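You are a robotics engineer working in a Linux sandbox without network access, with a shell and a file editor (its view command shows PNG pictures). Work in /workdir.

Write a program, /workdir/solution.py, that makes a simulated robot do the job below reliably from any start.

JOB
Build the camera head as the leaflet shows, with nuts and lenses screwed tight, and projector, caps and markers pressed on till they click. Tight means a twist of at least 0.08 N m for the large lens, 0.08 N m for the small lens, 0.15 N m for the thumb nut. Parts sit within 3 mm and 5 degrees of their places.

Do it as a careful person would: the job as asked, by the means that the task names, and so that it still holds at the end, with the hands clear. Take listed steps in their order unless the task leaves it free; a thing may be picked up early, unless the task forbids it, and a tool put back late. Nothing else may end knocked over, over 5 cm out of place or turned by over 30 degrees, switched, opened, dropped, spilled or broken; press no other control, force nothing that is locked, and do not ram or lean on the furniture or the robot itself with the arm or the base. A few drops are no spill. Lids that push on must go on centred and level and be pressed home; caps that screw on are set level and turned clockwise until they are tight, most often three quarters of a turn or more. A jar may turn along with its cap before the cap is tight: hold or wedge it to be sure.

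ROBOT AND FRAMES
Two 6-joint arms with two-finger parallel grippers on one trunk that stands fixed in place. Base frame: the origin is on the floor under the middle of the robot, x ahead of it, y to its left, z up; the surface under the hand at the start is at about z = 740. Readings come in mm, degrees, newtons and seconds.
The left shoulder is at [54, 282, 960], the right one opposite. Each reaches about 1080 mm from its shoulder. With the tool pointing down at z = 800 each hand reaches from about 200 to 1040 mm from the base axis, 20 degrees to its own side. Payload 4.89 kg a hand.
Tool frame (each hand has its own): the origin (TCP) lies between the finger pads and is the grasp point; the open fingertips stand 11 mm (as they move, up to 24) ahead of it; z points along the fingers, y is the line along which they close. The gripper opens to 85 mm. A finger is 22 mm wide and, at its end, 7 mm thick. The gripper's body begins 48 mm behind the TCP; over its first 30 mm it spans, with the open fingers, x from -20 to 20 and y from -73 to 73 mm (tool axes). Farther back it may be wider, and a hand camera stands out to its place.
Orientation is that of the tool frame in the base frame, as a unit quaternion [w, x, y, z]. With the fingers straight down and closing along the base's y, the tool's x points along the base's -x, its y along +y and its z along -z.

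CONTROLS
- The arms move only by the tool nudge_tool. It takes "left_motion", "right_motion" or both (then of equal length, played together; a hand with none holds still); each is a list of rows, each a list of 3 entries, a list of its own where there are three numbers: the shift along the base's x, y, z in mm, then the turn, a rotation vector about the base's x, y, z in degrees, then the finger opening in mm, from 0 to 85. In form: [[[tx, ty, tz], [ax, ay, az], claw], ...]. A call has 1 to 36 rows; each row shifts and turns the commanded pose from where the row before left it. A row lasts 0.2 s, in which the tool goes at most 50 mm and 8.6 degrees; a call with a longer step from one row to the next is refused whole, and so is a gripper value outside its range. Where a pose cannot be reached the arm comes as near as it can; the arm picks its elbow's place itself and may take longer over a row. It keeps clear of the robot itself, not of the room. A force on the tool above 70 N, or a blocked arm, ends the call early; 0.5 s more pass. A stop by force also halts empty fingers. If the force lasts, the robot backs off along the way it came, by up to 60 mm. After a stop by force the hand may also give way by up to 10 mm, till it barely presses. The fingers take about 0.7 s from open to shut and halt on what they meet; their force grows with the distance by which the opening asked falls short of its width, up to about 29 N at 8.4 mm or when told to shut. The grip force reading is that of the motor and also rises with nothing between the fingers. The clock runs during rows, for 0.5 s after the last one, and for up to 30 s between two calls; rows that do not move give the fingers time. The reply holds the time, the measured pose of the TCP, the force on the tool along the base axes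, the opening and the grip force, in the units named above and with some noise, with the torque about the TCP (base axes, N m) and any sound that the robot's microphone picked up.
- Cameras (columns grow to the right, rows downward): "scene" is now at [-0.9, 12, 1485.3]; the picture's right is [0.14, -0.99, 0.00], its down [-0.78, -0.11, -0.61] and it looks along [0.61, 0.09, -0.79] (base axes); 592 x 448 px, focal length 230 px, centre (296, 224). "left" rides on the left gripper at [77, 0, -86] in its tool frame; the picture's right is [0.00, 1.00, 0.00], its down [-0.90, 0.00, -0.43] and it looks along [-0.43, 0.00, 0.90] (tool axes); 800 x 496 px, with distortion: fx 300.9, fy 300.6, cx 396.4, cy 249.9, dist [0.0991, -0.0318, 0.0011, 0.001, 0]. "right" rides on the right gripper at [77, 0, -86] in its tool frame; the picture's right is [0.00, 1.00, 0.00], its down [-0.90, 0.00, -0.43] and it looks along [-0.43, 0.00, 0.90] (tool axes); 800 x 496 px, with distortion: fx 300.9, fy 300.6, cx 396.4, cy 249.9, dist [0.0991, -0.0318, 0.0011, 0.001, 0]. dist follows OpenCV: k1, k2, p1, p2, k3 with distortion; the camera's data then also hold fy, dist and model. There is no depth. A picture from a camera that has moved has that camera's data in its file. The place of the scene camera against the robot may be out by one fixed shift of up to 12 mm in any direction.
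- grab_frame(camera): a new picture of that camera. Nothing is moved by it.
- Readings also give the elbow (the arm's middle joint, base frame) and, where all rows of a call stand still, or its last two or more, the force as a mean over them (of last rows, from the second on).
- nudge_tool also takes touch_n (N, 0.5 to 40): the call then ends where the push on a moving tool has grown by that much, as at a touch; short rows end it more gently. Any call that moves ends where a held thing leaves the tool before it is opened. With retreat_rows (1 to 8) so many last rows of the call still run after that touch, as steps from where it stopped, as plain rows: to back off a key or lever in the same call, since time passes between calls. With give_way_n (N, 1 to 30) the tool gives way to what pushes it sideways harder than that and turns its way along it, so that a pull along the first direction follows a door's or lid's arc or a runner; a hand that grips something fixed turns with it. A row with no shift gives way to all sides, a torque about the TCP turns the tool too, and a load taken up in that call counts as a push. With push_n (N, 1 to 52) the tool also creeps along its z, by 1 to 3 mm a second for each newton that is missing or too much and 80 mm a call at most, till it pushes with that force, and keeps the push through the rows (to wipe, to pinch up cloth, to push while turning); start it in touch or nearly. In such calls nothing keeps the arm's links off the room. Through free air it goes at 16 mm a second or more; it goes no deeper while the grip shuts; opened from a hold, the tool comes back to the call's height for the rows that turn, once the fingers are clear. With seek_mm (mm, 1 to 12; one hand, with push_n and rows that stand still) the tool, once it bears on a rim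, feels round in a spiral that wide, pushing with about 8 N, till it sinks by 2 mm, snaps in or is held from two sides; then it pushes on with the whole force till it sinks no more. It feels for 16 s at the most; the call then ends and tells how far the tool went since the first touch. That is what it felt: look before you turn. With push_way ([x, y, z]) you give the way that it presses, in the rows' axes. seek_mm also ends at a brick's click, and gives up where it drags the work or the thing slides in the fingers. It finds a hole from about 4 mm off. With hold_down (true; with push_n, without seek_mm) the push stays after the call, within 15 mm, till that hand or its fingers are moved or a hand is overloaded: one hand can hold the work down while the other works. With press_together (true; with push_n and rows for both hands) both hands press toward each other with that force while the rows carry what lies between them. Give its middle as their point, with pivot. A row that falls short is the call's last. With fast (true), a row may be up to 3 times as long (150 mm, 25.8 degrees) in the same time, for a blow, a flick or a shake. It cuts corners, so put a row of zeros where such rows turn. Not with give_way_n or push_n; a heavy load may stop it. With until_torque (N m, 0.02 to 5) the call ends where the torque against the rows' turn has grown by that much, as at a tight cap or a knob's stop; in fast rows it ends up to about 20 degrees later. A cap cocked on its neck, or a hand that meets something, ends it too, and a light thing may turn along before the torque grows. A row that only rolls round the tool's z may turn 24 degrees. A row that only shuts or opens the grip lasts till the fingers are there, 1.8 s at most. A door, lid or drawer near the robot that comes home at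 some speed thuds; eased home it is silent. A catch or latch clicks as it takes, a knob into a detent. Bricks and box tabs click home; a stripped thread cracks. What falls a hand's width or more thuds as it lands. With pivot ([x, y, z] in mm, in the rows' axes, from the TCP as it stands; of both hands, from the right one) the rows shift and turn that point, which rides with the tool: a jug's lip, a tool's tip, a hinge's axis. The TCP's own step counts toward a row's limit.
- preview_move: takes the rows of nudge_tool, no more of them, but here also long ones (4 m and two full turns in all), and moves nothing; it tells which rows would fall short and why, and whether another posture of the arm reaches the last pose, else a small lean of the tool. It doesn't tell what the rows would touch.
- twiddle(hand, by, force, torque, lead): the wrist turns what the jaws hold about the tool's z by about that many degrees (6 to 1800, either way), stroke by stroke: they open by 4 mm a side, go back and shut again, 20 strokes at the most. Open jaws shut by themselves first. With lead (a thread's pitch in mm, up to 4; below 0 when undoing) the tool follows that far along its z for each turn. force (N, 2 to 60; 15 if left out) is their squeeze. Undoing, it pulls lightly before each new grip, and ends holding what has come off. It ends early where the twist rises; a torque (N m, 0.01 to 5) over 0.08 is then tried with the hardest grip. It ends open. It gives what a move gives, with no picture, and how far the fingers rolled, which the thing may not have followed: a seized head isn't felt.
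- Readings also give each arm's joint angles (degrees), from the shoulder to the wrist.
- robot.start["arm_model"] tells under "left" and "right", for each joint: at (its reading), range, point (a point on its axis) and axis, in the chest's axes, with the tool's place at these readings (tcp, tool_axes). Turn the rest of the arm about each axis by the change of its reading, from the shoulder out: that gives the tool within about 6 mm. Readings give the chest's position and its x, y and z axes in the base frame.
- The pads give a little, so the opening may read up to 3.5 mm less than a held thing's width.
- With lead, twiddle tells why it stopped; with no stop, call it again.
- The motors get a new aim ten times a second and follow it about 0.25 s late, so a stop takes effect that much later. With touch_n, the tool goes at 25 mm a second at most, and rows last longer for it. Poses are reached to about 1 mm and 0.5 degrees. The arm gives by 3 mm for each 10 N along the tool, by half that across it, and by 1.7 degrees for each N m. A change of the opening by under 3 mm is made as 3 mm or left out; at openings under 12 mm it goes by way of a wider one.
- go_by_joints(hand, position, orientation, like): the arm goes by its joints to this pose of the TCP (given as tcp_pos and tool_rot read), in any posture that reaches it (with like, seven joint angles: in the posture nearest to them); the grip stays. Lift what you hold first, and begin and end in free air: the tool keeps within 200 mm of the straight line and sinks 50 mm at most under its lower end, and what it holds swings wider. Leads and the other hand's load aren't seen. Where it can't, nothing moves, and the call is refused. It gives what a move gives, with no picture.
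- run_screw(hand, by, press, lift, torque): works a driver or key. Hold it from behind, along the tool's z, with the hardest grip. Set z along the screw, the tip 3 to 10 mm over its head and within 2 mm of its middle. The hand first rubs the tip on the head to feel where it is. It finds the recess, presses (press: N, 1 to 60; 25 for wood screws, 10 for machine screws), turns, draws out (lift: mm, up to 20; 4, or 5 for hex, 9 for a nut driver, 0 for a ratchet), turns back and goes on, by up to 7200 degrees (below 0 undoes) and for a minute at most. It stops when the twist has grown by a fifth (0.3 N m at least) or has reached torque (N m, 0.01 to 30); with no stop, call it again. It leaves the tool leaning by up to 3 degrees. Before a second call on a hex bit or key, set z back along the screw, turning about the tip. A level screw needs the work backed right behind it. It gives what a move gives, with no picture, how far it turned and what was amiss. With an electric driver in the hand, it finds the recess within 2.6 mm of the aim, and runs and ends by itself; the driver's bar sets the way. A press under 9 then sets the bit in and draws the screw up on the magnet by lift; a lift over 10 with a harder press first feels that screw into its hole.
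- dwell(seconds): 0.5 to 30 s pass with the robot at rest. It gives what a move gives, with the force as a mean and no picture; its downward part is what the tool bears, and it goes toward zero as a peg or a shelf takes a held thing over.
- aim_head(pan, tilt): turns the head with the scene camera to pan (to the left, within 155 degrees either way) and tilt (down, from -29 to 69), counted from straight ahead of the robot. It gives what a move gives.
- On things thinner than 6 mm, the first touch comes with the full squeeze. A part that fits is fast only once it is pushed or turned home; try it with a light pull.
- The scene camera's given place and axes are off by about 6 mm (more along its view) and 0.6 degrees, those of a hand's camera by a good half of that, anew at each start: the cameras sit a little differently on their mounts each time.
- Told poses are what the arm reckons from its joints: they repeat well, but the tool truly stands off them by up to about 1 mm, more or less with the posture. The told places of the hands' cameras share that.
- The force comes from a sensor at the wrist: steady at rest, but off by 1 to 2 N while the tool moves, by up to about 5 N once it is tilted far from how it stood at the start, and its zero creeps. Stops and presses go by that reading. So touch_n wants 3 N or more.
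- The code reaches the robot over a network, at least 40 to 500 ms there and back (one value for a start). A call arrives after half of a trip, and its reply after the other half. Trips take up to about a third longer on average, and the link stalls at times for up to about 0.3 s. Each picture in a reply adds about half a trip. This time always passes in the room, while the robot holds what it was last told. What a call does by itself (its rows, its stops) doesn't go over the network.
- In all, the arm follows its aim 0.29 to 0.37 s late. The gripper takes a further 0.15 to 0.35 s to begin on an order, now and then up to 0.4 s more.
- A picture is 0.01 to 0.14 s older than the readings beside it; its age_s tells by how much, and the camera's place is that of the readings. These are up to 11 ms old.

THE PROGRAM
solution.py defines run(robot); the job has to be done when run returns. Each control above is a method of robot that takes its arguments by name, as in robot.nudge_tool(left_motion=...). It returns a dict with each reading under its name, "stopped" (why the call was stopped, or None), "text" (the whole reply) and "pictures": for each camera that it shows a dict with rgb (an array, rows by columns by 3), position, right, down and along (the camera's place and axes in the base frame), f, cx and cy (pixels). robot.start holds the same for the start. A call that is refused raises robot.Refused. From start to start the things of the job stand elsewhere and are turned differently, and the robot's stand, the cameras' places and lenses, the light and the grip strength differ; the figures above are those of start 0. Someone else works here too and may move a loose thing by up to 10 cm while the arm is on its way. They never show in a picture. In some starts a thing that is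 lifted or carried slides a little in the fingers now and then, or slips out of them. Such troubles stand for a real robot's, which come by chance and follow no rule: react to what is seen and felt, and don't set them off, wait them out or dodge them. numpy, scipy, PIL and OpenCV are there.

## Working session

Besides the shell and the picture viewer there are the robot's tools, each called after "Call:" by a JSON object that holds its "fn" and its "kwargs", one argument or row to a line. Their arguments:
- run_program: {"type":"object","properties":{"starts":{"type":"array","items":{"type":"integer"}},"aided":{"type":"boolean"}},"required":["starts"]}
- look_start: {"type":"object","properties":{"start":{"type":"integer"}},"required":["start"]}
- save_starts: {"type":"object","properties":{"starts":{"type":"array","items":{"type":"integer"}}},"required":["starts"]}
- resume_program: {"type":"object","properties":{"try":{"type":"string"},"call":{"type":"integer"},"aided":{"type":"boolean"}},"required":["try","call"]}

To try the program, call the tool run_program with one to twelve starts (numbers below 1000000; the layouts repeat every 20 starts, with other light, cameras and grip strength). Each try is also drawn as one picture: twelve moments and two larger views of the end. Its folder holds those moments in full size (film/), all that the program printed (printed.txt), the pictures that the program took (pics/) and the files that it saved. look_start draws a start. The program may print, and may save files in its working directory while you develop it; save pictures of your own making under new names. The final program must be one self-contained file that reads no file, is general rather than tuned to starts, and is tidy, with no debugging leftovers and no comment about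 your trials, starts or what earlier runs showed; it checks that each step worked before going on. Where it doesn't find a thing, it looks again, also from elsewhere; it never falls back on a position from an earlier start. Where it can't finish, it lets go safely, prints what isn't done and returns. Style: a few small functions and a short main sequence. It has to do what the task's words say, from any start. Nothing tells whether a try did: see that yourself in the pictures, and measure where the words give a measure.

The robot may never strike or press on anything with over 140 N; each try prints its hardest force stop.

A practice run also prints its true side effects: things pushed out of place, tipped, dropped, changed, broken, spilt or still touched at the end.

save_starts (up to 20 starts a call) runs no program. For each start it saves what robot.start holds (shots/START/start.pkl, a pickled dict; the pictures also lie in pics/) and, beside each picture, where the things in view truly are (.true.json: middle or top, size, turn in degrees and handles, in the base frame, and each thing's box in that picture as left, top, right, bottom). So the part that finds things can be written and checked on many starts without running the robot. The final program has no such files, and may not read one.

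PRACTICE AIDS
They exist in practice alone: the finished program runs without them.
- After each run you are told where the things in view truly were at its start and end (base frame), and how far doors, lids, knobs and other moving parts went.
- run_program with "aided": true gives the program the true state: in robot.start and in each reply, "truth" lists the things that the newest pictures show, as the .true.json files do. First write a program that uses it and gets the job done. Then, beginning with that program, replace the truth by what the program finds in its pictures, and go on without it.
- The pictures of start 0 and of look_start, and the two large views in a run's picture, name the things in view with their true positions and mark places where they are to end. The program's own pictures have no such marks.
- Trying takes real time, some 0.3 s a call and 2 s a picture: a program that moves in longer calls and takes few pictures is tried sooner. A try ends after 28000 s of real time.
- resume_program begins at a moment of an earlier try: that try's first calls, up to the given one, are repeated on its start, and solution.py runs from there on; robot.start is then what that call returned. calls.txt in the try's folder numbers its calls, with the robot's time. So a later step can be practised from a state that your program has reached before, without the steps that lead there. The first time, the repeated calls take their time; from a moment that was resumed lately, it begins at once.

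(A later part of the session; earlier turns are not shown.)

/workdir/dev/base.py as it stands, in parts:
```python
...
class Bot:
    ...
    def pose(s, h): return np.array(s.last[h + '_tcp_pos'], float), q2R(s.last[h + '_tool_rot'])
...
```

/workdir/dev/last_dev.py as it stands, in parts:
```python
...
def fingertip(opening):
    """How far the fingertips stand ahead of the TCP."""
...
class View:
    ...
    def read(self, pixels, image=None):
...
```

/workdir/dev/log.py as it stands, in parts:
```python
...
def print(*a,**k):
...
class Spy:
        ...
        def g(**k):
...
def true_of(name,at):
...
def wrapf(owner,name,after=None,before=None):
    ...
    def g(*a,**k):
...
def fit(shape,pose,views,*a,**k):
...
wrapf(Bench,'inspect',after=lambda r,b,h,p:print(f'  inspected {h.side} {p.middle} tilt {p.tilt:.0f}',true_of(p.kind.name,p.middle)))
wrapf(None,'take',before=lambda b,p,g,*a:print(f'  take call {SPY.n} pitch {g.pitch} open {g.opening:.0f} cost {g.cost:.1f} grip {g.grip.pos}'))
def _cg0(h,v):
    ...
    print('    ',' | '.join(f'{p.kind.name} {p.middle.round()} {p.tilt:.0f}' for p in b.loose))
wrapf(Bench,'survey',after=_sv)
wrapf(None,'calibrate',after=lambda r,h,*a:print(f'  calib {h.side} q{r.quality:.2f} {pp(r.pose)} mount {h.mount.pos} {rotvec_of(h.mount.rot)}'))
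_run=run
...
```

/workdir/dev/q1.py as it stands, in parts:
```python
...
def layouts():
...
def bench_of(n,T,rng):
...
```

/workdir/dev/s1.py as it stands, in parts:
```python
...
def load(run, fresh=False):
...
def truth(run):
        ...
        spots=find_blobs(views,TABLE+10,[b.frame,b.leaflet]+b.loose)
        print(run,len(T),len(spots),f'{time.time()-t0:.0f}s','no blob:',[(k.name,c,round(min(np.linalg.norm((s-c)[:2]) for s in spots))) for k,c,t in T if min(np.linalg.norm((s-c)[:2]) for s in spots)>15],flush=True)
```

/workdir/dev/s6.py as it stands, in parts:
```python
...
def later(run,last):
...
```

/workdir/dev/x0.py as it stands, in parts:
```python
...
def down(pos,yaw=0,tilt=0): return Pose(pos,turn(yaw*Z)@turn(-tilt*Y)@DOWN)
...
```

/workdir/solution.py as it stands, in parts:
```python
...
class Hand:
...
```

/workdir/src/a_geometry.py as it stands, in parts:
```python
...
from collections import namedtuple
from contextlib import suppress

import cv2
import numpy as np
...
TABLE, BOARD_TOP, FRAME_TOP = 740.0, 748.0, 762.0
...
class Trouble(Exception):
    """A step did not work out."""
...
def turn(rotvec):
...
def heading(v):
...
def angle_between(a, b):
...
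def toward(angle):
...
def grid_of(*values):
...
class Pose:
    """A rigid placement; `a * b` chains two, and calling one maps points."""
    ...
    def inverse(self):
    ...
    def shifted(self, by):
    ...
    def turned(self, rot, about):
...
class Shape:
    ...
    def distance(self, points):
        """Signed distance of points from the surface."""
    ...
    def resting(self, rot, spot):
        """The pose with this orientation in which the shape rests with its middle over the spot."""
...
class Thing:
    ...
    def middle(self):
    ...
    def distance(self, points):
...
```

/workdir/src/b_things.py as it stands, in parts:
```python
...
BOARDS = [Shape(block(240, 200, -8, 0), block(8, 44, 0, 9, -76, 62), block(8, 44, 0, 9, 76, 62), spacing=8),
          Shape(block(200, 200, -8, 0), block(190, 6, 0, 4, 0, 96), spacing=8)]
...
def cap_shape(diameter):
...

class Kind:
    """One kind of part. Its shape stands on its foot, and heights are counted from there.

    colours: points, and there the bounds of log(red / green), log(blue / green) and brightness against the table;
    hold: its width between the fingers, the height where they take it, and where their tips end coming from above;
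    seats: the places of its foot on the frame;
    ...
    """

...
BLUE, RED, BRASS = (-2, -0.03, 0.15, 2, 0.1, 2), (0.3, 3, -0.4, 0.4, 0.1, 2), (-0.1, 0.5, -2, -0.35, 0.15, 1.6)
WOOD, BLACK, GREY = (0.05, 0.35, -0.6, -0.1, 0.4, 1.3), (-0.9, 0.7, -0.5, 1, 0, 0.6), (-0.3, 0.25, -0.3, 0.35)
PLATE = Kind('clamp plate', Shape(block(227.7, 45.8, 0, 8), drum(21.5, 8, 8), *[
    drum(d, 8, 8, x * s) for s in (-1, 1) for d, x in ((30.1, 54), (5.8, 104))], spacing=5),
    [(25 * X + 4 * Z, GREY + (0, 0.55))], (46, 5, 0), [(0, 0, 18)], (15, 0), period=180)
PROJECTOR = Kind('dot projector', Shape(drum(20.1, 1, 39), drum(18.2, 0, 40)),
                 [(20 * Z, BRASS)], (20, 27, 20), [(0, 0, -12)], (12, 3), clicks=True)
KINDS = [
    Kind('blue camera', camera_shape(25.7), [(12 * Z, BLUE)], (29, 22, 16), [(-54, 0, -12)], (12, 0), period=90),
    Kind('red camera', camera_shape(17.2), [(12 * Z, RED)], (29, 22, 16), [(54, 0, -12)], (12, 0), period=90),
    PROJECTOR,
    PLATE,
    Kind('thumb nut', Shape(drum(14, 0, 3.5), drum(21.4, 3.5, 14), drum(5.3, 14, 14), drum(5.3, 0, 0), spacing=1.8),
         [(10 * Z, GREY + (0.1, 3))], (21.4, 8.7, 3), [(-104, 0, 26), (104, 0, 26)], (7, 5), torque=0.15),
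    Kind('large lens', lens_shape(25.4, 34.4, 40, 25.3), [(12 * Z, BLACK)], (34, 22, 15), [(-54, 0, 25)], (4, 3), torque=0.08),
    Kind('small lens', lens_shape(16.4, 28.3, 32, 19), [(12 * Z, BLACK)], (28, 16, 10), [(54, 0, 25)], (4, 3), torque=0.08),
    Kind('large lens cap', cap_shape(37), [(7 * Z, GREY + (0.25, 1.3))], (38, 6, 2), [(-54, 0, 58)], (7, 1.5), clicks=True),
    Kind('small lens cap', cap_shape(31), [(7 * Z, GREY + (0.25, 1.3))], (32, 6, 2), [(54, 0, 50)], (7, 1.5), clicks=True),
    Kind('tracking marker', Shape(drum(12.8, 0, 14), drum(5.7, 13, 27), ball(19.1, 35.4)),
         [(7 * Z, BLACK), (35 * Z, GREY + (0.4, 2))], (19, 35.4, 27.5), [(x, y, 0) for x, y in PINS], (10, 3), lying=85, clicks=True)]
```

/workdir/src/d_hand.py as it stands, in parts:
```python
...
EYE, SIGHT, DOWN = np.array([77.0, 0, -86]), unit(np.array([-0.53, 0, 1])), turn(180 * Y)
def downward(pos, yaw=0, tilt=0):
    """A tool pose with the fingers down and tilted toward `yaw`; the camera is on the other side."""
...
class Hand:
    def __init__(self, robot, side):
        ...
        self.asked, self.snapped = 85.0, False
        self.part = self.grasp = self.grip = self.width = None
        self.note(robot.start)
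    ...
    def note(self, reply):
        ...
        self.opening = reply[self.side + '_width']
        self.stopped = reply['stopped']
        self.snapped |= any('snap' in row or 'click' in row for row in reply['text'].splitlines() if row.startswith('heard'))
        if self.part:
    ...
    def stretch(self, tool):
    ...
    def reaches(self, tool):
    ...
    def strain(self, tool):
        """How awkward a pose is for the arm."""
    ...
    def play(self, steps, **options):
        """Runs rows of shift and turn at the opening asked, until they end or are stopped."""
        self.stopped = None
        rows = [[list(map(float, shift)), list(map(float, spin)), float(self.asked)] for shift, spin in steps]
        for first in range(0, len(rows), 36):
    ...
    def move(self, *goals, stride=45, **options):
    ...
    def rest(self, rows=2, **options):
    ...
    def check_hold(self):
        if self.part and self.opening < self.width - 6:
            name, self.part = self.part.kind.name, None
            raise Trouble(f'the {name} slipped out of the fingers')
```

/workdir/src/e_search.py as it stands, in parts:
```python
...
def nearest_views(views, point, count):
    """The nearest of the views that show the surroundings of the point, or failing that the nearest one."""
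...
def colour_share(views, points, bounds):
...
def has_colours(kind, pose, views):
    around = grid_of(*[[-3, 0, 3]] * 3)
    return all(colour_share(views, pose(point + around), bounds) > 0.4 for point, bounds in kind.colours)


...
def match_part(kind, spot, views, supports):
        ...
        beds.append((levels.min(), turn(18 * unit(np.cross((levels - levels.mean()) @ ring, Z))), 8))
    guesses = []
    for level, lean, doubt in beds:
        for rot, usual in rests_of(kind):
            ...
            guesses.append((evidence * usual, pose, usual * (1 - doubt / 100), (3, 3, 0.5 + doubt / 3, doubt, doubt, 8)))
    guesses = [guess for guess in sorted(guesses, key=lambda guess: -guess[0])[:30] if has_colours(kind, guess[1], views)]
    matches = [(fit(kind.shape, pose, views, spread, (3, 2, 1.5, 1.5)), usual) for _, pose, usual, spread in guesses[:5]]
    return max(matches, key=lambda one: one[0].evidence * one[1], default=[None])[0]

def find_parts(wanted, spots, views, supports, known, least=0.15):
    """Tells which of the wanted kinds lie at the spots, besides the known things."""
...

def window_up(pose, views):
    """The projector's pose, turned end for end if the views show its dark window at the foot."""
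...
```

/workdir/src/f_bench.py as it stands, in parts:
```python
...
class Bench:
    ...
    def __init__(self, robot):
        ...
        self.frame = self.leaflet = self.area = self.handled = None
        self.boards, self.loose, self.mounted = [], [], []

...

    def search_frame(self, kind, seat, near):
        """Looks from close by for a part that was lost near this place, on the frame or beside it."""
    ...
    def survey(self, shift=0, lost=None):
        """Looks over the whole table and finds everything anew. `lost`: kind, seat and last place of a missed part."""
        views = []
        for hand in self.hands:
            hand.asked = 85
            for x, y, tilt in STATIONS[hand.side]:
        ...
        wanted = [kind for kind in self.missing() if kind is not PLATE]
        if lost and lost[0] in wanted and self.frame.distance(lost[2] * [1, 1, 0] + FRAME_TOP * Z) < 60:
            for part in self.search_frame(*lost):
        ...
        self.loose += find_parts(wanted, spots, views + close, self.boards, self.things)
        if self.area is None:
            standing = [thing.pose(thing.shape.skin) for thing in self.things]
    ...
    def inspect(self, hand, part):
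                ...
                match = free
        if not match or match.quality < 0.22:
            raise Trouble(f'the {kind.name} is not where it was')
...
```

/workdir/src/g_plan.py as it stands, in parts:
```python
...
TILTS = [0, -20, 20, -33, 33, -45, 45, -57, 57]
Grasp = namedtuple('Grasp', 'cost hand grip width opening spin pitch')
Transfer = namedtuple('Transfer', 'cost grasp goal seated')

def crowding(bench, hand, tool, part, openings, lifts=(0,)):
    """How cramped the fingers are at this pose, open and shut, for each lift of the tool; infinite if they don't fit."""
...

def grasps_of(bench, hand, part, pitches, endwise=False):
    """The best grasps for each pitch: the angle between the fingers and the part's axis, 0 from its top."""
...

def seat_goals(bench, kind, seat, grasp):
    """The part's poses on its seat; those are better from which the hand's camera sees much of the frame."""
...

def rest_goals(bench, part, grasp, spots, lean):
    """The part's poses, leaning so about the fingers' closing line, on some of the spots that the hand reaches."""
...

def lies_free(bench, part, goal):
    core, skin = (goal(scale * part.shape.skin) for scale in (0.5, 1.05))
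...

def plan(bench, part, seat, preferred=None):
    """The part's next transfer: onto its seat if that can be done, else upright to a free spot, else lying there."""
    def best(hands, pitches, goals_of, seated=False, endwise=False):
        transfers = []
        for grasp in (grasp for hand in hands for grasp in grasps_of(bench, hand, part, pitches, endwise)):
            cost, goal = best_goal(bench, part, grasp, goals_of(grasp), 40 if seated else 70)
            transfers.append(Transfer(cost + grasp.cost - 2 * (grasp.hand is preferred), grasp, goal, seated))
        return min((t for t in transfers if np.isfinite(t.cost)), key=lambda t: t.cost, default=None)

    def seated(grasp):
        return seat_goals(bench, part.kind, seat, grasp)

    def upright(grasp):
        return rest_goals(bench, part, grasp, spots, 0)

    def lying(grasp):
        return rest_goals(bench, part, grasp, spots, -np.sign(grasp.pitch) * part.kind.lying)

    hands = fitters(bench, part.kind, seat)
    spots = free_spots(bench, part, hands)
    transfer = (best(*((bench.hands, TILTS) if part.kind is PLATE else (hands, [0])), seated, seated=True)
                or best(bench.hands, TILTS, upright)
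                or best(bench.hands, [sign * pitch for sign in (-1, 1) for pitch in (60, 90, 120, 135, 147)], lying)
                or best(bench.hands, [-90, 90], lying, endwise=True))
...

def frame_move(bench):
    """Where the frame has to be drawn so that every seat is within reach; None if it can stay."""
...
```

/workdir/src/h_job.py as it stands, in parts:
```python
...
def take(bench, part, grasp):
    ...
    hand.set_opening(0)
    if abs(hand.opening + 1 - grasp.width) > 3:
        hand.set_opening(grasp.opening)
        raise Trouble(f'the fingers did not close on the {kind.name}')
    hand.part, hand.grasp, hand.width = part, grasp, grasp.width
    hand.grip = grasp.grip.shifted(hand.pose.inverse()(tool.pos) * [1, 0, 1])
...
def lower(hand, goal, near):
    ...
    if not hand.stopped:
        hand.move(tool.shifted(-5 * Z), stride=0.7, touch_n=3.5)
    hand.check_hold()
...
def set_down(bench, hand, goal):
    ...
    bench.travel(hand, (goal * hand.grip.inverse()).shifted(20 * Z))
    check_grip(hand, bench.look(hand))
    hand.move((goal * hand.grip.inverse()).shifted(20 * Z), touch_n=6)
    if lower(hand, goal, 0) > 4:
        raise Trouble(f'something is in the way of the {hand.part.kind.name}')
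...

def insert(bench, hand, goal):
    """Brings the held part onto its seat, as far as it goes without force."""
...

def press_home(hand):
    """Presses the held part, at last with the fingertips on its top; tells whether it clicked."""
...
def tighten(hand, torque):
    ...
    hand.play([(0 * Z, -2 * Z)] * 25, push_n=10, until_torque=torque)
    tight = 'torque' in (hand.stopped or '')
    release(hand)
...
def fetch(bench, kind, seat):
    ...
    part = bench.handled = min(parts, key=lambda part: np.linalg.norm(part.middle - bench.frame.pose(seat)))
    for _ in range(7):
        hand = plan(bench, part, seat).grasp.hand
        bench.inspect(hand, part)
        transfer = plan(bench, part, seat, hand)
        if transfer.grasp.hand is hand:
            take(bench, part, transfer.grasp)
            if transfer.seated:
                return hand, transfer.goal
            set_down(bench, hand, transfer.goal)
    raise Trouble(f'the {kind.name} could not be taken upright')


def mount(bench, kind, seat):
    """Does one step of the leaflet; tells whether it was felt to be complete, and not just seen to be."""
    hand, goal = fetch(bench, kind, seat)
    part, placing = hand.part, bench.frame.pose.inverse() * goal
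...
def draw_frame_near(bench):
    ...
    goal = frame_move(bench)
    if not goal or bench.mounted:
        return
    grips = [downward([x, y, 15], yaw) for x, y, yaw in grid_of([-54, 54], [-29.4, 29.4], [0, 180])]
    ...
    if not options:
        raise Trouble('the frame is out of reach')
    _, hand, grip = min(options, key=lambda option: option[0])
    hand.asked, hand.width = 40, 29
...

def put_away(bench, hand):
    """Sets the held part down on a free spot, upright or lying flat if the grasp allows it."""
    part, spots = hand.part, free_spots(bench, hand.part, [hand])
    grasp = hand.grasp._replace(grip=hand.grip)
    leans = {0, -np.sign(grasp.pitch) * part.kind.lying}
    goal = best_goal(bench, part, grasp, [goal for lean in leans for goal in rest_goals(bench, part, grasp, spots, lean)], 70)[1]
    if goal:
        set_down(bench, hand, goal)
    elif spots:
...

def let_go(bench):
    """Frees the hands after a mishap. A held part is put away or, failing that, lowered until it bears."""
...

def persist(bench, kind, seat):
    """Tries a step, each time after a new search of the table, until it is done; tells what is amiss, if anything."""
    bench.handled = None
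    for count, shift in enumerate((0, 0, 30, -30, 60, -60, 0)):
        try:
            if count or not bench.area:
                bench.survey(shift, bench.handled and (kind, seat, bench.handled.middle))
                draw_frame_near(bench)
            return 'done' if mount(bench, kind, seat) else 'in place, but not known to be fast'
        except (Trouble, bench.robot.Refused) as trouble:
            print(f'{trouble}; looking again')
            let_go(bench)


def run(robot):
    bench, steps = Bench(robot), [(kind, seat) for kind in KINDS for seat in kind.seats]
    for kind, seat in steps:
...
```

View /workdir/view/a.png

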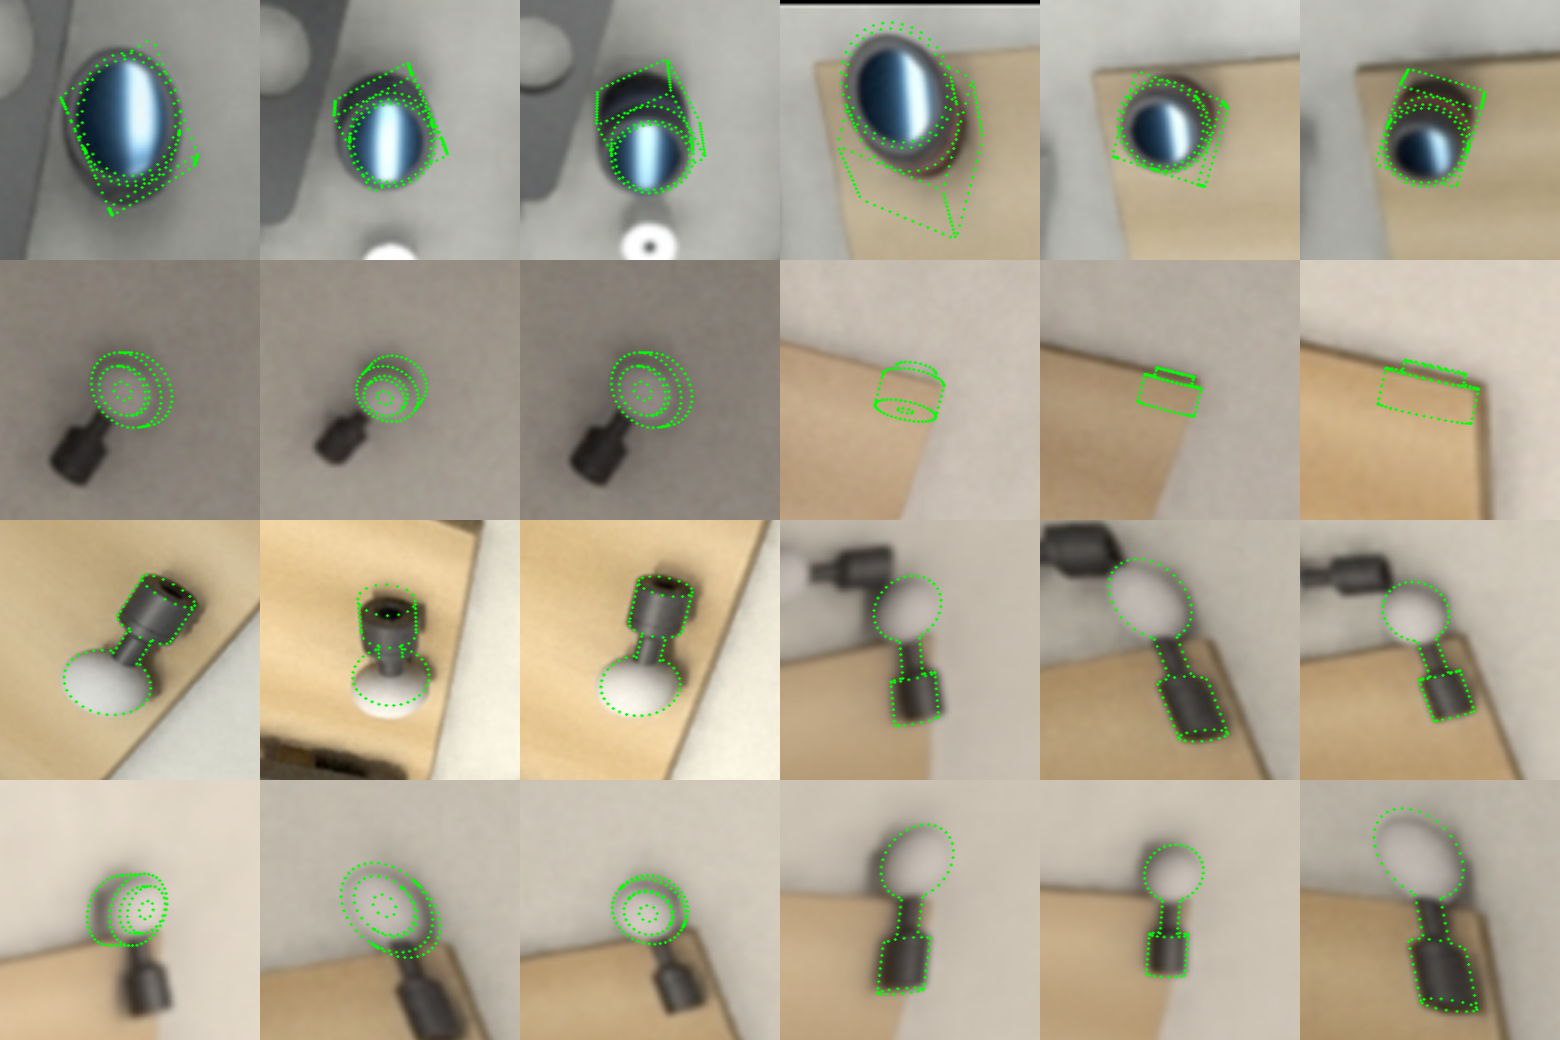

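```bash
cd /workdir && grep -h "inspect pic" runs/022_start*/log.txt | awk '{print substr($3,2)}' | sort -n | awk '{a[NR]=$1} END{for(i=1;i<=20;i++) printf "%s ",a[i]; print "...",NR}'; for s in runs/022_start*; do awk -v s=$s '/^==/{k=$2" "$3" "$4} /match q/{b=substr($2,2)} /match none/{b=0} /inspect pic/{q=substr($3,2); if(q>b)b=q} /inspected/{if(b<0.36) print substr(s,15),k,b,$0; b=0}' $s/log.txt | cut -c1-170; done; grep -h "take pic" runs/022_start*/log.txt | awk '{print substr($3,2)}' | sort -n | head -14 | tr '\n' ' '; echo; grep -h "match_seated pic" runs/022_start*/log.txt | awk '{print substr($3,2)}' | sort -n | head -24 | tr '\n' ' '
```

```text
0.04 0.05 0.08 0.13 0.14 0.23 0.27 0.29 0.29 0.32 0.33 0.33 0.33 0.33 0.33 0.34 0.35 0.35 0.35 0.36 ... 359
12 tracking marker [ 0.35   inspected right [ 699.6 -163.9  756.5] tilt 85 TRUE d[ 0.4  0.9 -0.5] tilt 85
14 tracking marker [26. 0.35   inspected right [632.3  -4.5 748.5] tilt 85 TRUE d[ 0.7 -0.5 -0.5] tilt 85
21 tracking marker [-80. 0.33   inspected right [ 875.1 -181.8  748.5] tilt 85 TRUE d[-0.1 -0.2 -0.5] tilt 85
23 large lens [-54. 0.23   inspected left [622.9 308.3 761.6] tilt 2 TRUE d[  78.1 -237.3   -1.6] tilt 0
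23 tracking marker [ 0.33   inspected right [ 589.9 -208.2  748.5] tilt 85 TRUE d[-0.9 -0.8 -0.5] tilt 85
26 tracking marker [ 0.29   inspected right [ 678.8 -368.9  748.6] tilt 85 TRUE d[-0.8 -0.1 -0.6] tilt 85
37 tracking marker [-80. 0.33   inspected right [681.2 -33.6 748.5] tilt 85 TRUE d[-0.2  1.6 -0.5] tilt 85
0.08 0.15 0.26 0.26 0.29 0.30 0.30 0.30 0.31 0.33 0.33 0.34 0.34 0.35 
0.00 0.04 0.06 0.06 0.07 0.07 0.07 0.08 0.08 0.41 0.43 0.44 0.45 0.51 0.52 0.52 0.52 0.53 0.53 0.56 0.56 0.57 0.57 0.57 
```

```bash
cd /workdir && python3 - <<'EOF'
def sub(p, old, new):
    s=open(p).read(); assert s.count(old)==1,(p,old,s.count(old)); open(p,'w').write(s.replace(old,new))
p='src/b_things.py'
sub(p,'''class Kind:
''','''def tint(radius, z, bounds):
    """A ring of points, and there the bounds of log(red / green), log(blue / green) and brightness against the table."""
    return radius * toward(np.arange(0, 360, 30)).T + z * Z, bounds


class Kind:
''')
sub(p,'''    colours: points, and there the bounds of log(red / green), log(blue / green) and brightness against the table;
''','')
sub(p,"[(25 * X + 4 * Z, GREY + (0, 0.55))]","[tint(17, 4, GREY + (0, 0.55))]")
sub(p,"[(20 * Z, BRASS)]","[tint(6, 20, BRASS)]")
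sub(p,"[(12 * Z, BLUE)]","[tint(11, 16, BLUE)]")
sub(p,"[(12 * Z, RED)]","[tint(11, 16, RED)]")
sub(p,"[(10 * Z, GREY + (0.1, 3))]","[tint(7, 9, GREY + (0.1, 3))]")
sub(p,"25.3), [(12 * Z, BLACK)]","25.3), [tint(14.5, 33, BLACK)]")
sub(p,"19), [(12 * Z, BLACK)]","19), [tint(11.5, 25, BLACK)]")
sub(p,"cap_shape(37), [(7 * Z, GREY + (0.25, 1.3))]","cap_shape(37), [tint(12, 7, GREY + (0.25, 1.3))]")
sub(p,"cap_shape(31), [(7 * Z, GREY + (0.25, 1.3))]","cap_shape(31), [tint(10, 7, GREY + (0.25, 1.3))]")
sub(p,"[(7 * Z, BLACK), (35 * Z, GREY + (0.4, 2))]","[tint(3.5, 7, BLACK), tint(4, 35, GREY + (0.4, 2))]")
p='src/e_search.py'
sub(p,'''    around = grid_of(*[[-3, 0, 3]] * 3)
    return all(colour_share(views, pose(point + around), bounds) > 0.4 for point, bounds in kind.colours)
''','''    return all(colour_share(views, pose(points), bounds) > 0.4 for points, bounds in kind.colours)


def overlaps(shape, pose, things, depth):
    """Whether the core of a placed shape lies deeper than this in any of the things."""
    core = pose(0.7 * shape.skin + 0.3 * shape.middle)
    return any(thing.distance(core).min() < -depth for thing in things)
''')
sub(p,'''    guesses = [guess for guess in sorted(guesses, key=lambda guess: -guess[0])[:30] if has_colours(kind, guess[1], views)]
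''','''    guesses = [guess for guess in sorted(guesses, key=lambda guess: -guess[0])[:40]
               if has_colours(kind, guess[1], views) and not overlaps(kind.shape, guess[1], supports, 2.5)]
''')
s=open(p).read()
old=s[s.index("def find_parts("):s.index("def window_up")]
new='''def find_parts(wanted, spots, views, supports, known, least=0.15, doubted=()):
    """Tells which of the wanted kinds lie at the spots, besides the known things. Earlier false finds count for less."""
    def weight(part, match):
        doubts = sum(other.kind is part.kind and np.linalg.norm(other.middle - part.middle) < 15 for other in doubted)
        return match.evidence * len(part.kind.colours) * 0.3 ** doubts

    matches, wanted, found = [], list(wanted), []
    for spot in spots:
        close, around = nearest_views(views, spot, 3), spot + grid_of(*[np.arange(-18, 19, 3)] * 2, [0])
        for kind in set(wanted):
            if colour_share(close, around, kind.colours[0][1]) > 0.04:
                match = match_part(kind, spot, close, supports)
                if match and match.quality > least:
                    matches.append((Thing(kind.shape, match.pose, kind), match))
    for part, _ in sorted(matches, key=lambda one: -weight(*one)):
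        if part.kind in wanted and not overlaps(part.shape, part.pose, found, 0) and not overlaps(part.shape, part.pose, known, 2.5):
            wanted.remove(part.kind)
            found.append(part)
    return found


'''
open(p,'w').write(s.replace(old,new))
EOF
cd dev && cat > s7.py <<'EOF'
from s6 import *
for a in sys.argv[1:]:
    run,last=(a+':22').split(':')[:2]; b,views,close=later(run,int(last)); T=truth(run); t0=time.time()
    spots=find_blobs(views,TABLE+10,[b.frame,b.leaflet]+b.loose)
    wanted=[k for k in b.missing() if k is not PLATE]
    if int(last)>22:
        log=open(f'../runs/{run}/log.txt').read(); cur=log[:log.index(f'match_frame pic{last} ')].split('\n== ')[-1]
        i=[i for i,k in enumerate(KINDS) if cur.startswith(k.name+' [')][0]; wanted=[k for k in wanted if KINDS.index(k)>=i]; T=[t for t in T if KINDS.index(t[0])>=i]
    if not os.environ.get('CLOSE'): close=[]
    found=find_parts(wanted,spots,views+close,b.boards,b.things); out=[]; low=[]
    for k,c,t in T:
        f=min([f for f in found if f.kind is k],key=lambda f:np.linalg.norm(f.middle-c),default=None)
        if f is None or np.linalg.norm(f.middle-c)>6 or abs(f.tilt-t)>20: out.append(f'{k.name} {c} {t} -> '+('None' if f is None else f'{f.middle.round()} {f.tilt:.0f}'))
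        else:
            sh=min(colour_share(nearest_views(views,f.middle,3),f.pose(p),bd) for p,bd in k.colours)
            if sh<0.6: low.append(f'{k.name} {sh:.2f}')
    print(a,f'{time.time()-t0:.0f}s',' | '.join(out),'  low:',low,flush=True)
EOF
(timeout 575 python3 s7.py 022_start23:64 022_start38:70 022_start12 022_start37 022_start30 022_start30:92 022_start14 022_start21 022_start31 > /tmp/a.txt & timeout 575 python3 s7.py 022_start23 022_start26 022_start28 022_start35 022_start36 022_start38 019_start0 019_start4 019_start7 019_start9 > /tmp/b.txt; wait); cat /tmp/a.txt /tmp/b.txt
```

```text
022_start23:64 54s large lens [700.  66. 760.] 0.0 -> [702.  72. 760.] 0   low: []
022_start38:70 50s thumb nut [ 708. -100.  747.] 0.0 -> [ 752. -312.  755.] 0   low: []
022_start12 55s    low: []
022_start37 62s    low: []
022_start30 65s    low: []
022_start30:92 47s    low: []
022_start14 56s    low: []
022_start21 59s    low: []
022_start23 67s    low: []
022_start26 64s    low: []
022_start28 58s    low: []
022_start35 49s    low: []
022_start36 57s    low: []
022_start38 49s    low: []
019_start0 59s    low: []
019_start4 55s    low: []
019_start7 53s    low: []
019_start9 51s    low: []
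```

```bash
cd /workdir && python3 - <<'EOF'
def sub(p, old, new):
    s=open(p).read(); assert s.count(old)==1,(p,old,s.count(old)); open(p,'w').write(s.replace(old,new))
def between(p,a,b,new):
    s=open(p).read(); i=s.index(a); j=s.index(b,i) if b else len(s); open(p,'w').write(s[:i]+new+s[j:])
p='src/e_search.py'
between(p,"def find_parts(","def window_up",'''def find_parts(wanted, spots, views, supports, known, doubted, least=0.15):
    """Tells which of the wanted kinds lie at the spots, besides the known things. Doubted finds count for less."""
    matches, wanted, found = [], list(wanted), []
    for spot in spots:
        close, around = nearest_views(views, spot, 3), spot + grid_of(*[np.arange(-18, 19, 3)] * 2, [0])
        for kind in set(wanted):
            match = colour_share(close, around, kind.colours[0][1]) > 0.04 and match_part(kind, spot, close, supports)
            if match:
                part = Thing(kind.shape, match.pose, kind)
                doubts = sum(other.kind is kind and np.linalg.norm(other.middle - part.middle) < 15 for other in doubted)
                if match.quality * 0.75 ** doubts > least and not overlaps(part.shape, part.pose, known, 2.5):
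                    matches.append((match.evidence * len(kind.colours) * 0.4 ** doubts, part))
    for _, part in sorted(matches, key=lambda one: -one[0]):
        if part.kind in wanted and not overlaps(part.shape, part.pose, found, 0):
            wanted.remove(part.kind)
            found.append(part)
    return found


''')
sub(p,"matches = [(fit(kind.shape, pose, views, spread, (3, 2, 1.5, 1.5)), usual) for _, pose, usual, spread in guesses[:5]]",
 "matches = [(fit(kind.shape, pose, views, spread, (3, 2, 1.5, 1.5), hiding), usual) for _, pose, usual, spread in guesses[:5]]")
sub(p,"    guesses = []\n    for level, lean","    guesses, hiding = [], [thing for thing in supports if thing.shape not in BOARDS]\n    for level, lean")

p='src/d_hand.py'
sub(p,'''        if self.part and self.opening < self.width - 6:
''','''        if self.part and (self.opening < self.grasp.least - 2 or 'left the tool' in self.stopped):
''')
sub(p,"        self.stopped = reply['stopped']\n","        self.stopped = reply['stopped'] or ''\n")
sub(p,"        self.stopped = None\n","        self.stopped = ''\n")
sub(p,"self.part = self.grasp = self.grip = self.width = None","self.part = self.grasp = self.grip = self.width = self.origin = None")

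p='src/f_bench.py'
sub(p,"self.boards, self.loose, self.mounted = [], [], []","self.boards, self.loose, self.mounted, self.doubted = [], [], [], []")
between(p,"    def search_frame(","        views = []\n        for hand in self.hands:\n            hand.asked = 85",'''    def nearest_hand(self, point):
        return min(self.hands, key=lambda hand: np.linalg.norm(hand.shoulder - point))

    def search_frame(self, kind, seat):
        """Looks from close by for a lost part: in its seat, on the frame and beside it."""
        halves = self.frame.pose([[-55, 0, 0], [55, 0, 0]])
        views = [view for half in halves for view in self.look_round(self.nearest_hand(half), half)]
        pose = self.match_seated(kind, seat, nearest_views(views, self.frame.pose(seat), 4))
        if pose:
            return [Thing(kind.shape, pose, kind)]
        spots = self.frame.pose(grid_of(np.linspace(-136, 136, 9), np.linspace(-54, 54, 4), [0]))
        return find_parts([kind], spots, views, self.supports, self.things, self.doubted, 0.27)

    def survey(self, shift, lost=None):
        """Looks over the whole table and finds everything anew. `lost`: kind and seat of a part to seek on the frame."""
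        places = [part.middle for part in self.loose if part.kind is not PLATE]
''')
between(p,"        if lost and lost[0] in wanted","        if self.area is None",'''        for part in self.search_frame(*lost) if lost and lost[0] in wanted else []:
            self.loose.append(part)
            wanted.remove(part.kind)
        spots = find_blobs(views, TABLE + 10, [self.frame, self.leaflet] + self.loose + self.mounted)
        spots += [place for place in places if place[2] < 775 and all(np.hypot(*(place - spot)[:2]) > 12 for spot in spots)]
        self.loose += find_parts(wanted, spots, views + close, self.boards, self.things, self.doubted)
''')
sub(p,"match.quality < 0.22:","match.quality < 0.25:")

p='src/g_plan.py'
sub(p,"Grasp = namedtuple('Grasp', 'cost hand grip width opening spin pitch')","Grasp = namedtuple('Grasp', 'cost hand grip opening width least rest')")
between(p,"def grasps_of(","def seat_goals",'''def grasp_at(bench, hand, part, held, rot, depth, *facts):
    """The grasp with the tool turned so and its fingertips up to `depth` beyond the point held, if the fingers fit.

    `facts`: the part's width there, the least opening that still holds it, and its orientation when it is put down.
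    """
    width, grasps, lifts = facts[0], [], np.arange(0, 14, 1.0)
    tool = Pose(held - (fingertip(width) - depth) * rot[:, 2], rot)
    lifts = lifts[(lifts * abs(rot[2, 0]) < 9.5) & (depth + lifts * rot[2, 2] > 1.5)]
    if rot[2, 2] < -0.48 and hand.reaches(tool) and hand.reaches(tool.shifted(70 * Z)):
        for opening, penalty in ((width + 16, 0), (width + 7, 1.5)):
            costs = crowding(bench, hand, tool, part, (width, opening), lifts) + lifts / 6 + penalty
            grip = tool.shifted(lifts[costs.argmin()] * Z).inverse() * part.pose
            grasps.append(Grasp(costs.min() + hand.strain(tool), hand, grip, opening, *facts))
            if costs.min() < 3:
                break
    return cheapest(grasps, 1)


def true_grasps(bench, hand, part, pitches):
    """The best grasps square to the part for each pitch: the angle between the fingers and its axis, 0 from its top."""
    kind = part.kind
    spins = np.arange(0, 360, kind.period or 15) + (0 if kind.period else heading(part.pose.rot[2]))
    for pitch in pitches:
        grasps, depth = [], 11 if pitch else kind.waist - kind.tips
        lean = 0 if pitch in TILTS else -np.sign(pitch) * kind.lying
        for spin in spins:
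            rot = part.pose.rot @ turn(spin * Z) @ turn(pitch * Y) @ DOWN
            if abs(rot[2, 1]) < (0.35 if kind.period else 0.15):
                grasps += grasp_at(bench, hand, part, part.pose(kind.waist * Z), rot, depth,
                                   kind.width, kind.width - 4, turn(lean * Y) @ turn(-spin * Z))
        yield from cheapest(grasps, 2)


def rough_grasps(bench, hand, part):
    """A few grasps from any side, good enough to move the part as it lies."""
    skin, options = part.pose(part.shape.skin), []
    for yaw, tilt, aside in grid_of(range(0, 360, 15), [0, -30, -45, -57, 30, 45, 57], [0, -7, 7]):
        rot = downward(0 * Z, yaw + heading(part.pose.rot[:, 0] + part.pose.axis), tilt).rot
        ahead = np.cross(rot[:, 1], Z)
        held = part.pose(part.kind.waist * Z) + aside * ahead
        across = ((skin - held) @ rot[:, 1])[np.abs((skin - held) @ ahead) < 20]
        held, width = held + (across.max() + across.min()) / 2 * rot[:, 1], np.ptp(across)
        if width < 60:
            options.append((hand.strain(Pose(held, rot)) + abs(aside) / 4 + width / 8, held, rot, width))
    grasps = (grasp for _, held, rot, width in sorted(options, key=lambda option: option[0])
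              for grasp in grasp_at(bench, hand, part, held, rot, 9, width, 4, part.pose.rot))
    return islice(grasps, 4)


def best_goal(bench, part, grasp, goals, seated=False):
    """Of pairs of cost and pose for the part, the one that suits the arm best, with its whole cost.

    Off its seat, a part may be let go a little high if the fingers would touch the table first.
    """
    hand, options, best = grasp.hand, [], (np.inf, None)
    lifts = np.arange(0, 1 if seated else 13, 2)
    for cost, goal in goals:
        tool = goal * grasp.grip.inverse()
        if tool.axis[2] < -0.48 and hand.reaches(tool) and hand.reaches(tool.shifted((40 if seated else 70) * Z)):
            options.append((cost + hand.strain(tool), goal, tool))
    for cost, goal, tool in sorted(options, key=lambda option: option[0])[:40]:
        if cost < best[0]:
            costs = cost + crowding(bench, hand, tool, part, (grasp.width, grasp.width + 11), lifts) + lifts
            if costs.min() < best[0]:
                best = costs.min(), goal.shifted(lifts[costs.argmin()] * Z)
    return best


''')
sub(p,"def crowding(",'''def cheapest(options, count):
    return sorted((option for option in options if np.isfinite(option.cost)), key=lambda option: option.cost)[:count]


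def crowding(''')
between(p,"def rest_goals(","def lies_free",'''def rest_goals(bench, part, grasp, spots):
    """The part's poses on some of the spots that the hand reaches. Lying, it has its top toward the arm."""
    hand = grasp.hand
    spots = [spot for spot in spots if hand.stretch(downward(spot + 60 * Z)) < 830]
    for spot in spots[:3] + spots[3:200:len(spots) // 12 + 1]:
        for yaw in range(0, 360, 20):
            goal = part.shape.resting(turn(yaw * Z) @ grasp.rest, spot)
            if abs(goal.axis[2]) < 0.7 and angle_between(goal.axis, (hand.shoulder - spot) * [1, 1, 0]) > 70:
                continue
            if part.kind is not PLATE or lies_free(bench, part, goal):
                yield np.linalg.norm(spot - part.middle) / 300, goal


''')
between(p,"def plan(","def frame_move",'''def plan(bench, part, seat, preferred=None):
    """The part's next transfer: onto its seat, or else to a free spot, upright, lying or as it is."""
    def best(hands, grasps_of, *pitches, seated=False):
        transfers = []
        for grasp in (grasp for hand in hands for grasp in grasps_of(bench, hand, part, *pitches)):
            goals = seat_goals(bench, part.kind, seat, grasp) if seated else rest_goals(bench, part, grasp, spots)
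            cost, goal = best_goal(bench, part, grasp, goals, seated)
            transfers.append(Transfer(cost + grasp.cost - 2 * (grasp.hand is preferred), grasp, goal, seated))
        return cheapest(transfers, 1)

    hands = fitters(bench, part.kind, seat)
    spots = free_spots(bench, part, hands)
    transfers = ((best(bench.hands, true_grasps, TILTS, seated=True) if part.kind is PLATE
                  else best(hands, true_grasps, [0], seated=True))
                 or best(bench.hands, true_grasps, TILTS)
                 or best(bench.hands, true_grasps, [sign * pitch for sign in (-1, 1) for pitch in (60, 90, 120, 135, 147)])
                 or best(bench.hands, rough_grasps))
    if not transfers:
        raise Trouble(f'the {part.kind.name} is out of reach')
    return transfers[0]


''')
sub('src/a_geometry.py',"from contextlib import suppress\n","from contextlib import suppress\nfrom itertools import islice\n")

p='src/h_job.py'
sub(p,'''    if abs(hand.opening + 1 - grasp.width) > 3:
''','''    if not grasp.least < hand.opening < grasp.width + 2:
''')
sub(p,"hand.part, hand.grasp, hand.width = part, grasp, grasp.width","hand.part, hand.grasp, hand.width, hand.origin = part, grasp, grasp.width, part.pose")
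sub(p,"tool.shifted(-5 * Z), stride=0.7","tool.shifted(-12 * Z), stride=0.7")
sub(p,'''    check_grip(hand, bench.look(hand))
    hand.move((goal * hand.grip.inverse()).shifted(20 * Z), touch_n=6)
''','''    if hand.grasp.least > hand.width - 5:
        check_grip(hand, bench.look(hand))
        hand.move((goal * hand.grip.inverse()).shifted(20 * Z), touch_n=6)
''')
between(p,"def insert(","def press_home",'''def hover(bench, hand, seat, stations):
    """Carries the held part to places over its seat, and measures from each the grip and the frame's place."""
    views = []
    for aside, height in stations:
        tool = bench.frame.pose * seat.shifted([0, aside, height]) * hand.grip.inverse()
        if aside and not hand.reaches(tool):
            continue
        bench.travel(hand, tool)
        views.append(bench.look(hand))
        check_grip(hand, views[-1])
        match = bench.match_frame(bench.frame.pose, views)
        if match.quality < 0.15:
            raise Trouble('the frame is not where it was')
        bench.set_frame(match.pose)


def sink(hand, goal):
    """Lowers the held part onto its seat, feeling for the way in if it bears too high; tells whether it got there."""
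    part, kind = hand.part, hand.part.kind
    height = lower(hand, goal, kind.rim)
    if kind.sunk + 1.5 < height < kind.rim + 4:
        hand.rest(push_n=10, seek_mm=4, push_way=[0, 0, -1])
        hand.check_hold()
        height = part.pose.pos[2] - goal.pos[2]
    return -3.5 < height < kind.sunk + 3


def insert(bench, hand, goal):
    """Brings the held part onto its seat, as far as it goes without force, in up to three tries."""
    kind, seat, axis = hand.part.kind, bench.frame.pose.inverse() * goal, (goal * hand.grip.inverse()).axis
    low, high = kind.rim + 10, max(kind.rim + 35, bench.skyline() + 6 - goal.pos[2])
    stations = [(75, high), (-75, high), (0, low)] if kind is PLATE else [(0, high), (0, low)]
    hand.snapped = False
    for yaw in (0, 0.4, -0.4):
        hover(bench, hand, seat, stations)
        goal = bench.frame.pose * seat * Pose(rot=turn(yaw * Z))
        if angle_between((goal * hand.grip.inverse()).axis, axis) > 15:
            raise Trouble(f'the {kind.name} has tipped in the fingers')
        if sink(hand, goal) or hand.snapped:
            return
        hand.move(hand.pose.shifted((goal.pos[2] + high - hand.part.pose.pos[2]) * Z), stride=2)
        hand.check_hold()
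    raise Trouble(f'the {kind.name} does not go into its place')


''')
sub(p,"'torque' in (hand.stopped or '')","'torque' in hand.stopped")
between(p,"    for _ in range(7):\n        hand = plan","    raise Trouble(f'the {kind.name} could not",'''    for _ in range(7):
        hand = bench.nearest_hand(part.middle)
        with suppress(Trouble):
            hand = plan(bench, part, seat).grasp.hand
        bench.doubted.append(part)
        bench.inspect(hand, part)
        transfer = plan(bench, part, seat, hand)
        if transfer.grasp.hand is hand:
            take(bench, part, transfer.grasp)
        bench.doubted.pop()
        if hand.part and transfer.seated:
            return hand, transfer.goal
        if hand.part:
            set_down(bench, hand, transfer.goal)
''')
sub(p,"    if not goal or bench.mounted:\n","    if not goal:\n")
sub(p,"""        raise Trouble('the frame is out of reach')
""","""        return
""")
between(p,"def put_away(","def let_go",'''def put_away(bench, hand):
    """Sets the held part down on a free spot, or where it came from."""
    part, grasp = hand.part, hand.grasp._replace(grip=hand.grip)
    goals = [(1, hand.origin), *rest_goals(bench, part, grasp, free_spots(bench, part, [hand]))]
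    set_down(bench, hand, best_goal(bench, part, grasp, goals)[1] or hand.origin)


''')
between(p,"def persist(","def run(",'''def persist(bench, kind, seat):
    """Tries a step, each time after a new search of the table, until it is done; tells what is amiss, if anything."""
    bench.handled = None
    for count, shift in enumerate((0, 0, 30, -30, 60, -60, 15, -15)):
        try:
            if count or not bench.area:
                near = bench.handled and bench.frame.distance(bench.handled.middle * [1, 1, 0] + FRAME_TOP * Z) < 80
                bench.survey(shift, (kind, seat) if near or count > 2 else None)
                draw_frame_near(bench)
            return 'done' if mount(bench, kind, seat) else 'in place, but not known to be fast'
        except (Trouble, bench.robot.Refused) as trouble:
            print(f'{trouble}; looking again')
            let_go(bench)


''')
EOF
sed -i 's/pitch {g.pitch} open/pitch {angle_between(g.grip.axis,-Z):.0f} least {g.least:.0f} open/' dev/log.py
cd dev && cat > q3.py <<'EOF'
"""planner chains for parts in all rests, on a free place and at awkward ones"""
from q1 import *
def chain(b,part,seat):
    seq=[]
    try:
        for _ in range(6):
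            t=plan(b,part,seat); g=t.grasp; drop=t.goal(part.shape.skin)[:,2].min()-level_under(t.goal.pos,b.boards)
            seq.append(f"{g.hand.side[0]}{'R' if g.least<g.width-5 else ''}{angle_between(g.grip.axis,-Z):.0f}:{t.cost:.1f}"+(f'v{drop:.0f}' if not t.seated and drop>0.5 else ''))
            if t.seated: break
            part.pose=part.shape.resting(t.goal.rot,t.goal(part.shape.middle)*[1,1,0]+level_under(t.goal.pos,b.boards)*Z)
    except Trouble: seq.append('FAIL')
    return '>'.join(seq)
if __name__=='__main__':
  L=layouts(); n=int(sys.argv[1]); rng=np.random.default_rng(n); b=bench_of(n,L[n],rng)
  for kind in KINDS:
    if kind is PLATE: continue
    part=[p for p in b.loose if p.kind is kind][0]; home=part.pose; out=[]; t0=time.time()
    spot=free_spots(b,part,b.hands)[0]
    for tilt in (kind.lying,180):
        part.pose=part.shape.resting(turn(rng.uniform(0,360)*Z)@turn(tilt*Y),spot); out.append(chain(b,part,kind.seats[0]))
    part.pose=home; print(kind.name,out,f'{time.time()-t0:.0f}s',flush=True)
EOF
cat > s5b.py <<'EOF'
from s1 import *
from q3 import chain
b,views,close=load('022_start36'); K={k.name:k for k in KINDS}
b.loose+=[Thing(K[n].shape,Pose(p,r),K[n]) for n,p,r in pickle.load(open('/tmp/s5.pkl','rb'))]
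p=[p for p in b.loose if p.kind is PROJECTOR][0]; h=p.pose
for yaw in (0,-11,11):
  for flip in (0,1):
    p.pose=(h*Pose(40*Z,turn(180*Y)) if flip else h); p.pose=p.pose.turned(turn(yaw*Z),p.middle); t0=time.time()
    t=plan(b,p,PROJECTOR.seats[0]); tool=p.pose*t.grasp.grip.inverse(); print(yaw,flip,round(t.grasp.width),t.grasp.opening,tool.pos.round(),round(heading(tool.axis)),round(angle_between(tool.axis,-Z)),'cam',tool.rot[2,0].round(2),round(t.grasp.hand.stretch(tool)),chain(b,p,PROJECTOR.seats[0]),f'{time.time()-t0:.0f}s')
EOF
(timeout 550 python3 s5b.py > /tmp/a.txt 2>&1 & timeout 550 python3 q3.py 15 > /tmp/b.txt 2>&1; wait); cat /tmp/a.txt /tmp/b.txt
```

```text
0 0 41 57.15361404941788 [1083.  238.  765.] -14 45 cam -0.71 792 lR60:5.1>l45:3.5>l0:1.2 4s
0 1 44 59.74101596733384 [1092.  235.  765.] 1 45 cam -0.71 805 lR111:5.6>l45:3.5>l0:1.2 4s
-11 0 44 59.74101596733381 [1085.  237.  765.] -10 45 cam -0.71 794 lR69:5.1>l45:3.7>l0:1.2 4s
-11 1 44 59.7410159673338 [1092.  236.  765.] -10 45 cam -0.71 801 lR111:5.5>l45:3.7>l0:1.2 5s
11 0 17 33.40711100731462 [1078.  251.  766.] -18 45 cam -0.71 785 lR52:5.0>l45:3.4>l0:1.2 4s
11 1 41 57.15361404941786 [1093.  235.  765.] -3 45 cam -0.71 804 lR120:5.6>l45:3.7>l0:1.2 5s
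blue camera ['l90:0.7>l45:2.8>l0:0.0', 'l147:5.1v2>l45:2.8>l0:0.1'] 9s
red camera ['r45:2.8>r0:0.0', 'l147:4.9v2>r45:2.9>r0:0.0'] 14s
dot projector ['r45:3.2>l0:0.0', 'l135:10.7v8>l45:3.2>r0:0.0'] 25s
thumb nut ['r57:12.5v8>r0:0.0', 'r135:12.1v8>r57:11.9v8>r0:0.0'] 10s
large lens ['l57:4.1>l0:0.0', 'l135:2.1>l45:2.2>l0:0.0'] 7s
small lens ['r45:6.0v2>r0:0.0', 'r135:7.0v4>r45:5.0v2>r0:0.0'] 14s
large lens cap ['l45:14.2v12>l0:0.0', 'l135:4.2>l45:14.4v12>l0:0.0'] 10s
small lens cap ['l45:14.4v12>l0:0.0', 'l135:6.2v2>l45:14.4v12>l0:0.0'] 23s
tracking marker ['r57:3.5>r0:0.0', 'l120:13.0v8>r45:3.1>r0:0.0'] 18s
```

```bash
cd /workdir && python3 - <<'EOF'
def sub(p, old, new):
    s=open(p).read(); assert s.count(old)==1,(p,old,s.count(old)); open(p,'w').write(s.replace(old,new))
p='src/g_plan.py'
sub(p,"    skin, options = part.pose(part.shape.skin), []\n","""    box = grid_of(*[np.arange(low, high + 1, 1.5) for low, high in zip(part.shape.skin.min(axis=0), part.shape.skin.max(axis=0))])
    bulk, options = part.pose(box[part.shape.distance(box) < 0.5]), []
""")
sub(p,"across = ((skin - held) @ rot[:, 1])[np.abs((skin - held) @ ahead) < 20]","across = ((bulk - held) @ rot[:, 1])[np.abs((bulk - held) @ ahead) < 20]")
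EOF
cat > dev/fault.py <<'EOF'


# ---- dev: drops parts on purpose, to practise the recovery
import os
SEED=int(os.getcwd().split('start')[-1]) if 'start' in os.getcwd() else 0
RNG=np.random.default_rng(SEED); HAZARD=0.0022; BENCH=[]; DROPS=[]
_play=Hand.play
def play(self,steps,**options):
    b=BENCH[0]
    if self.part and self.asked==0 and not set(options)-{'touch_n'} and len(DROPS)<5 and (not DROPS or DROPS[-1][0] is not self.part.kind or RNG.random()<0.3):
        at=self.part.middle.copy()
        for i,(shift,spin) in enumerate(steps):
            at=at+shift; over=b.frame.distance(at*[1,1,0]+FRAME_TOP*Z)<15
            if np.linalg.norm(shift)>0.1 and RNG.random()<HAZARD*(2.5 if over else 1)*(0.5 if np.linalg.norm(shift)<1 else 1):
                _play(self,steps[:i+1],**options)
                if self.stopped: return
                DROPS.append((self.part.kind,)); print(f'  DROP {self.part.kind.name} call {SPY.n} at {self.part.middle} in frame {b.frame.pose.inverse()(self.part.middle)}')
                self.asked=min(85,self.width+14); _play(self,[(0*Z,0*Z)]); _play(self,[(0*Z,0*Z)]*3)
                self.stopped='the held thing left the tool'; self.asked=self.opening
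                return
    _play(self,steps,**options)
Hand.play=play
wrapf(Bench,'__init__',before=lambda b,r:BENCH.append(b))
_persist=persist
def persist(bench,kind,seat):
    out=_persist(bench,kind,seat)
    if out or kind in KINDS[:4]: return out
    bench.mounted.append(Thing(kind.shape,bench.frame.pose*Pose(seat),kind)); return 'FAILED'
EOF
python3 - <<'EOF'
p='/workdir/dev/log.py'; s=open(p).read()
s=s.replace("wrapf(Bench,'survey',after=_sv)","""wrapf(Bench,'survey',after=_sv)
wrapf(Bench,'search_frame',after=lambda r,b,k,s:print(f'  search_frame pic{SPY.pics}',[f'{b.frame.pose.inverse()(p.middle)} tilt {p.tilt:.0f} '+true_of(k.name,p.middle) for p in r],'| true:',[(b.frame.pose.inverse()(t['centre']).round(),t['tilt']) for t in SPY.truth if t['name']==k.name]))""")
open(p,'w').write(s)
EOF
cd dev; timeout 500 python3 s5b.py; cd ..; cat src/*.py dev/log.py dev/fault.py > solution.py; python3 -c "import ast;ast.parse(open('solution.py').read())"; python3 -m pyflakes solution.py 2>/dev/null | head; cat runs/022_start35/printed.txt | head
```

```text
0 0 41 57.365816454508405 [1083.  238.  765.] -14 45 cam -0.71 792 lR60:5.1>l45:3.5>l0:1.2 4s
0 1 43 58.77520595405815 [1092.  235.  765.] 1 45 cam -0.71 805 lR111:5.6>l45:3.5>l0:1.2 4s
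-11 0 44 59.52507677824353 [1085.  237.  765.] -10 45 cam -0.71 794 lR69:5.1>l45:3.7>l0:1.2 4s
-11 1 43 58.77520595405815 [1092.  236.  765.] -10 45 cam -0.71 801 lR111:5.5>l45:3.7>l0:1.2 5s
11 0 36 52.38754409964241 [1082.  240.  766.] -18 45 cam -0.71 792 lR52:5.1>l45:3.4>l0:1.2 4s
11 1 40 56.30526170198564 [1093.  235.  766.] -3 45 cam -0.71 804 lR120:5.6>l45:3.7>l0:1.2 5s
[216] the thumb nut slipped out of the fingers; looking again
[255] the thumb nut is out of reach; looking again
[294] the thumb nut is out of reach; looking again
[333] the thumb nut is out of reach; looking again
[372] the thumb nut is out of reach; looking again
[411] the thumb nut is out of reach; looking again
[450] the thumb nut is out of reach; looking again
[453] not done: thumb nut, thumb nut, large lens, small lens, large lens cap, small lens cap, tracking marker, tracking marker, tracking marker
[453] END calls 453 pics 172 t 1019 cpu 566
```

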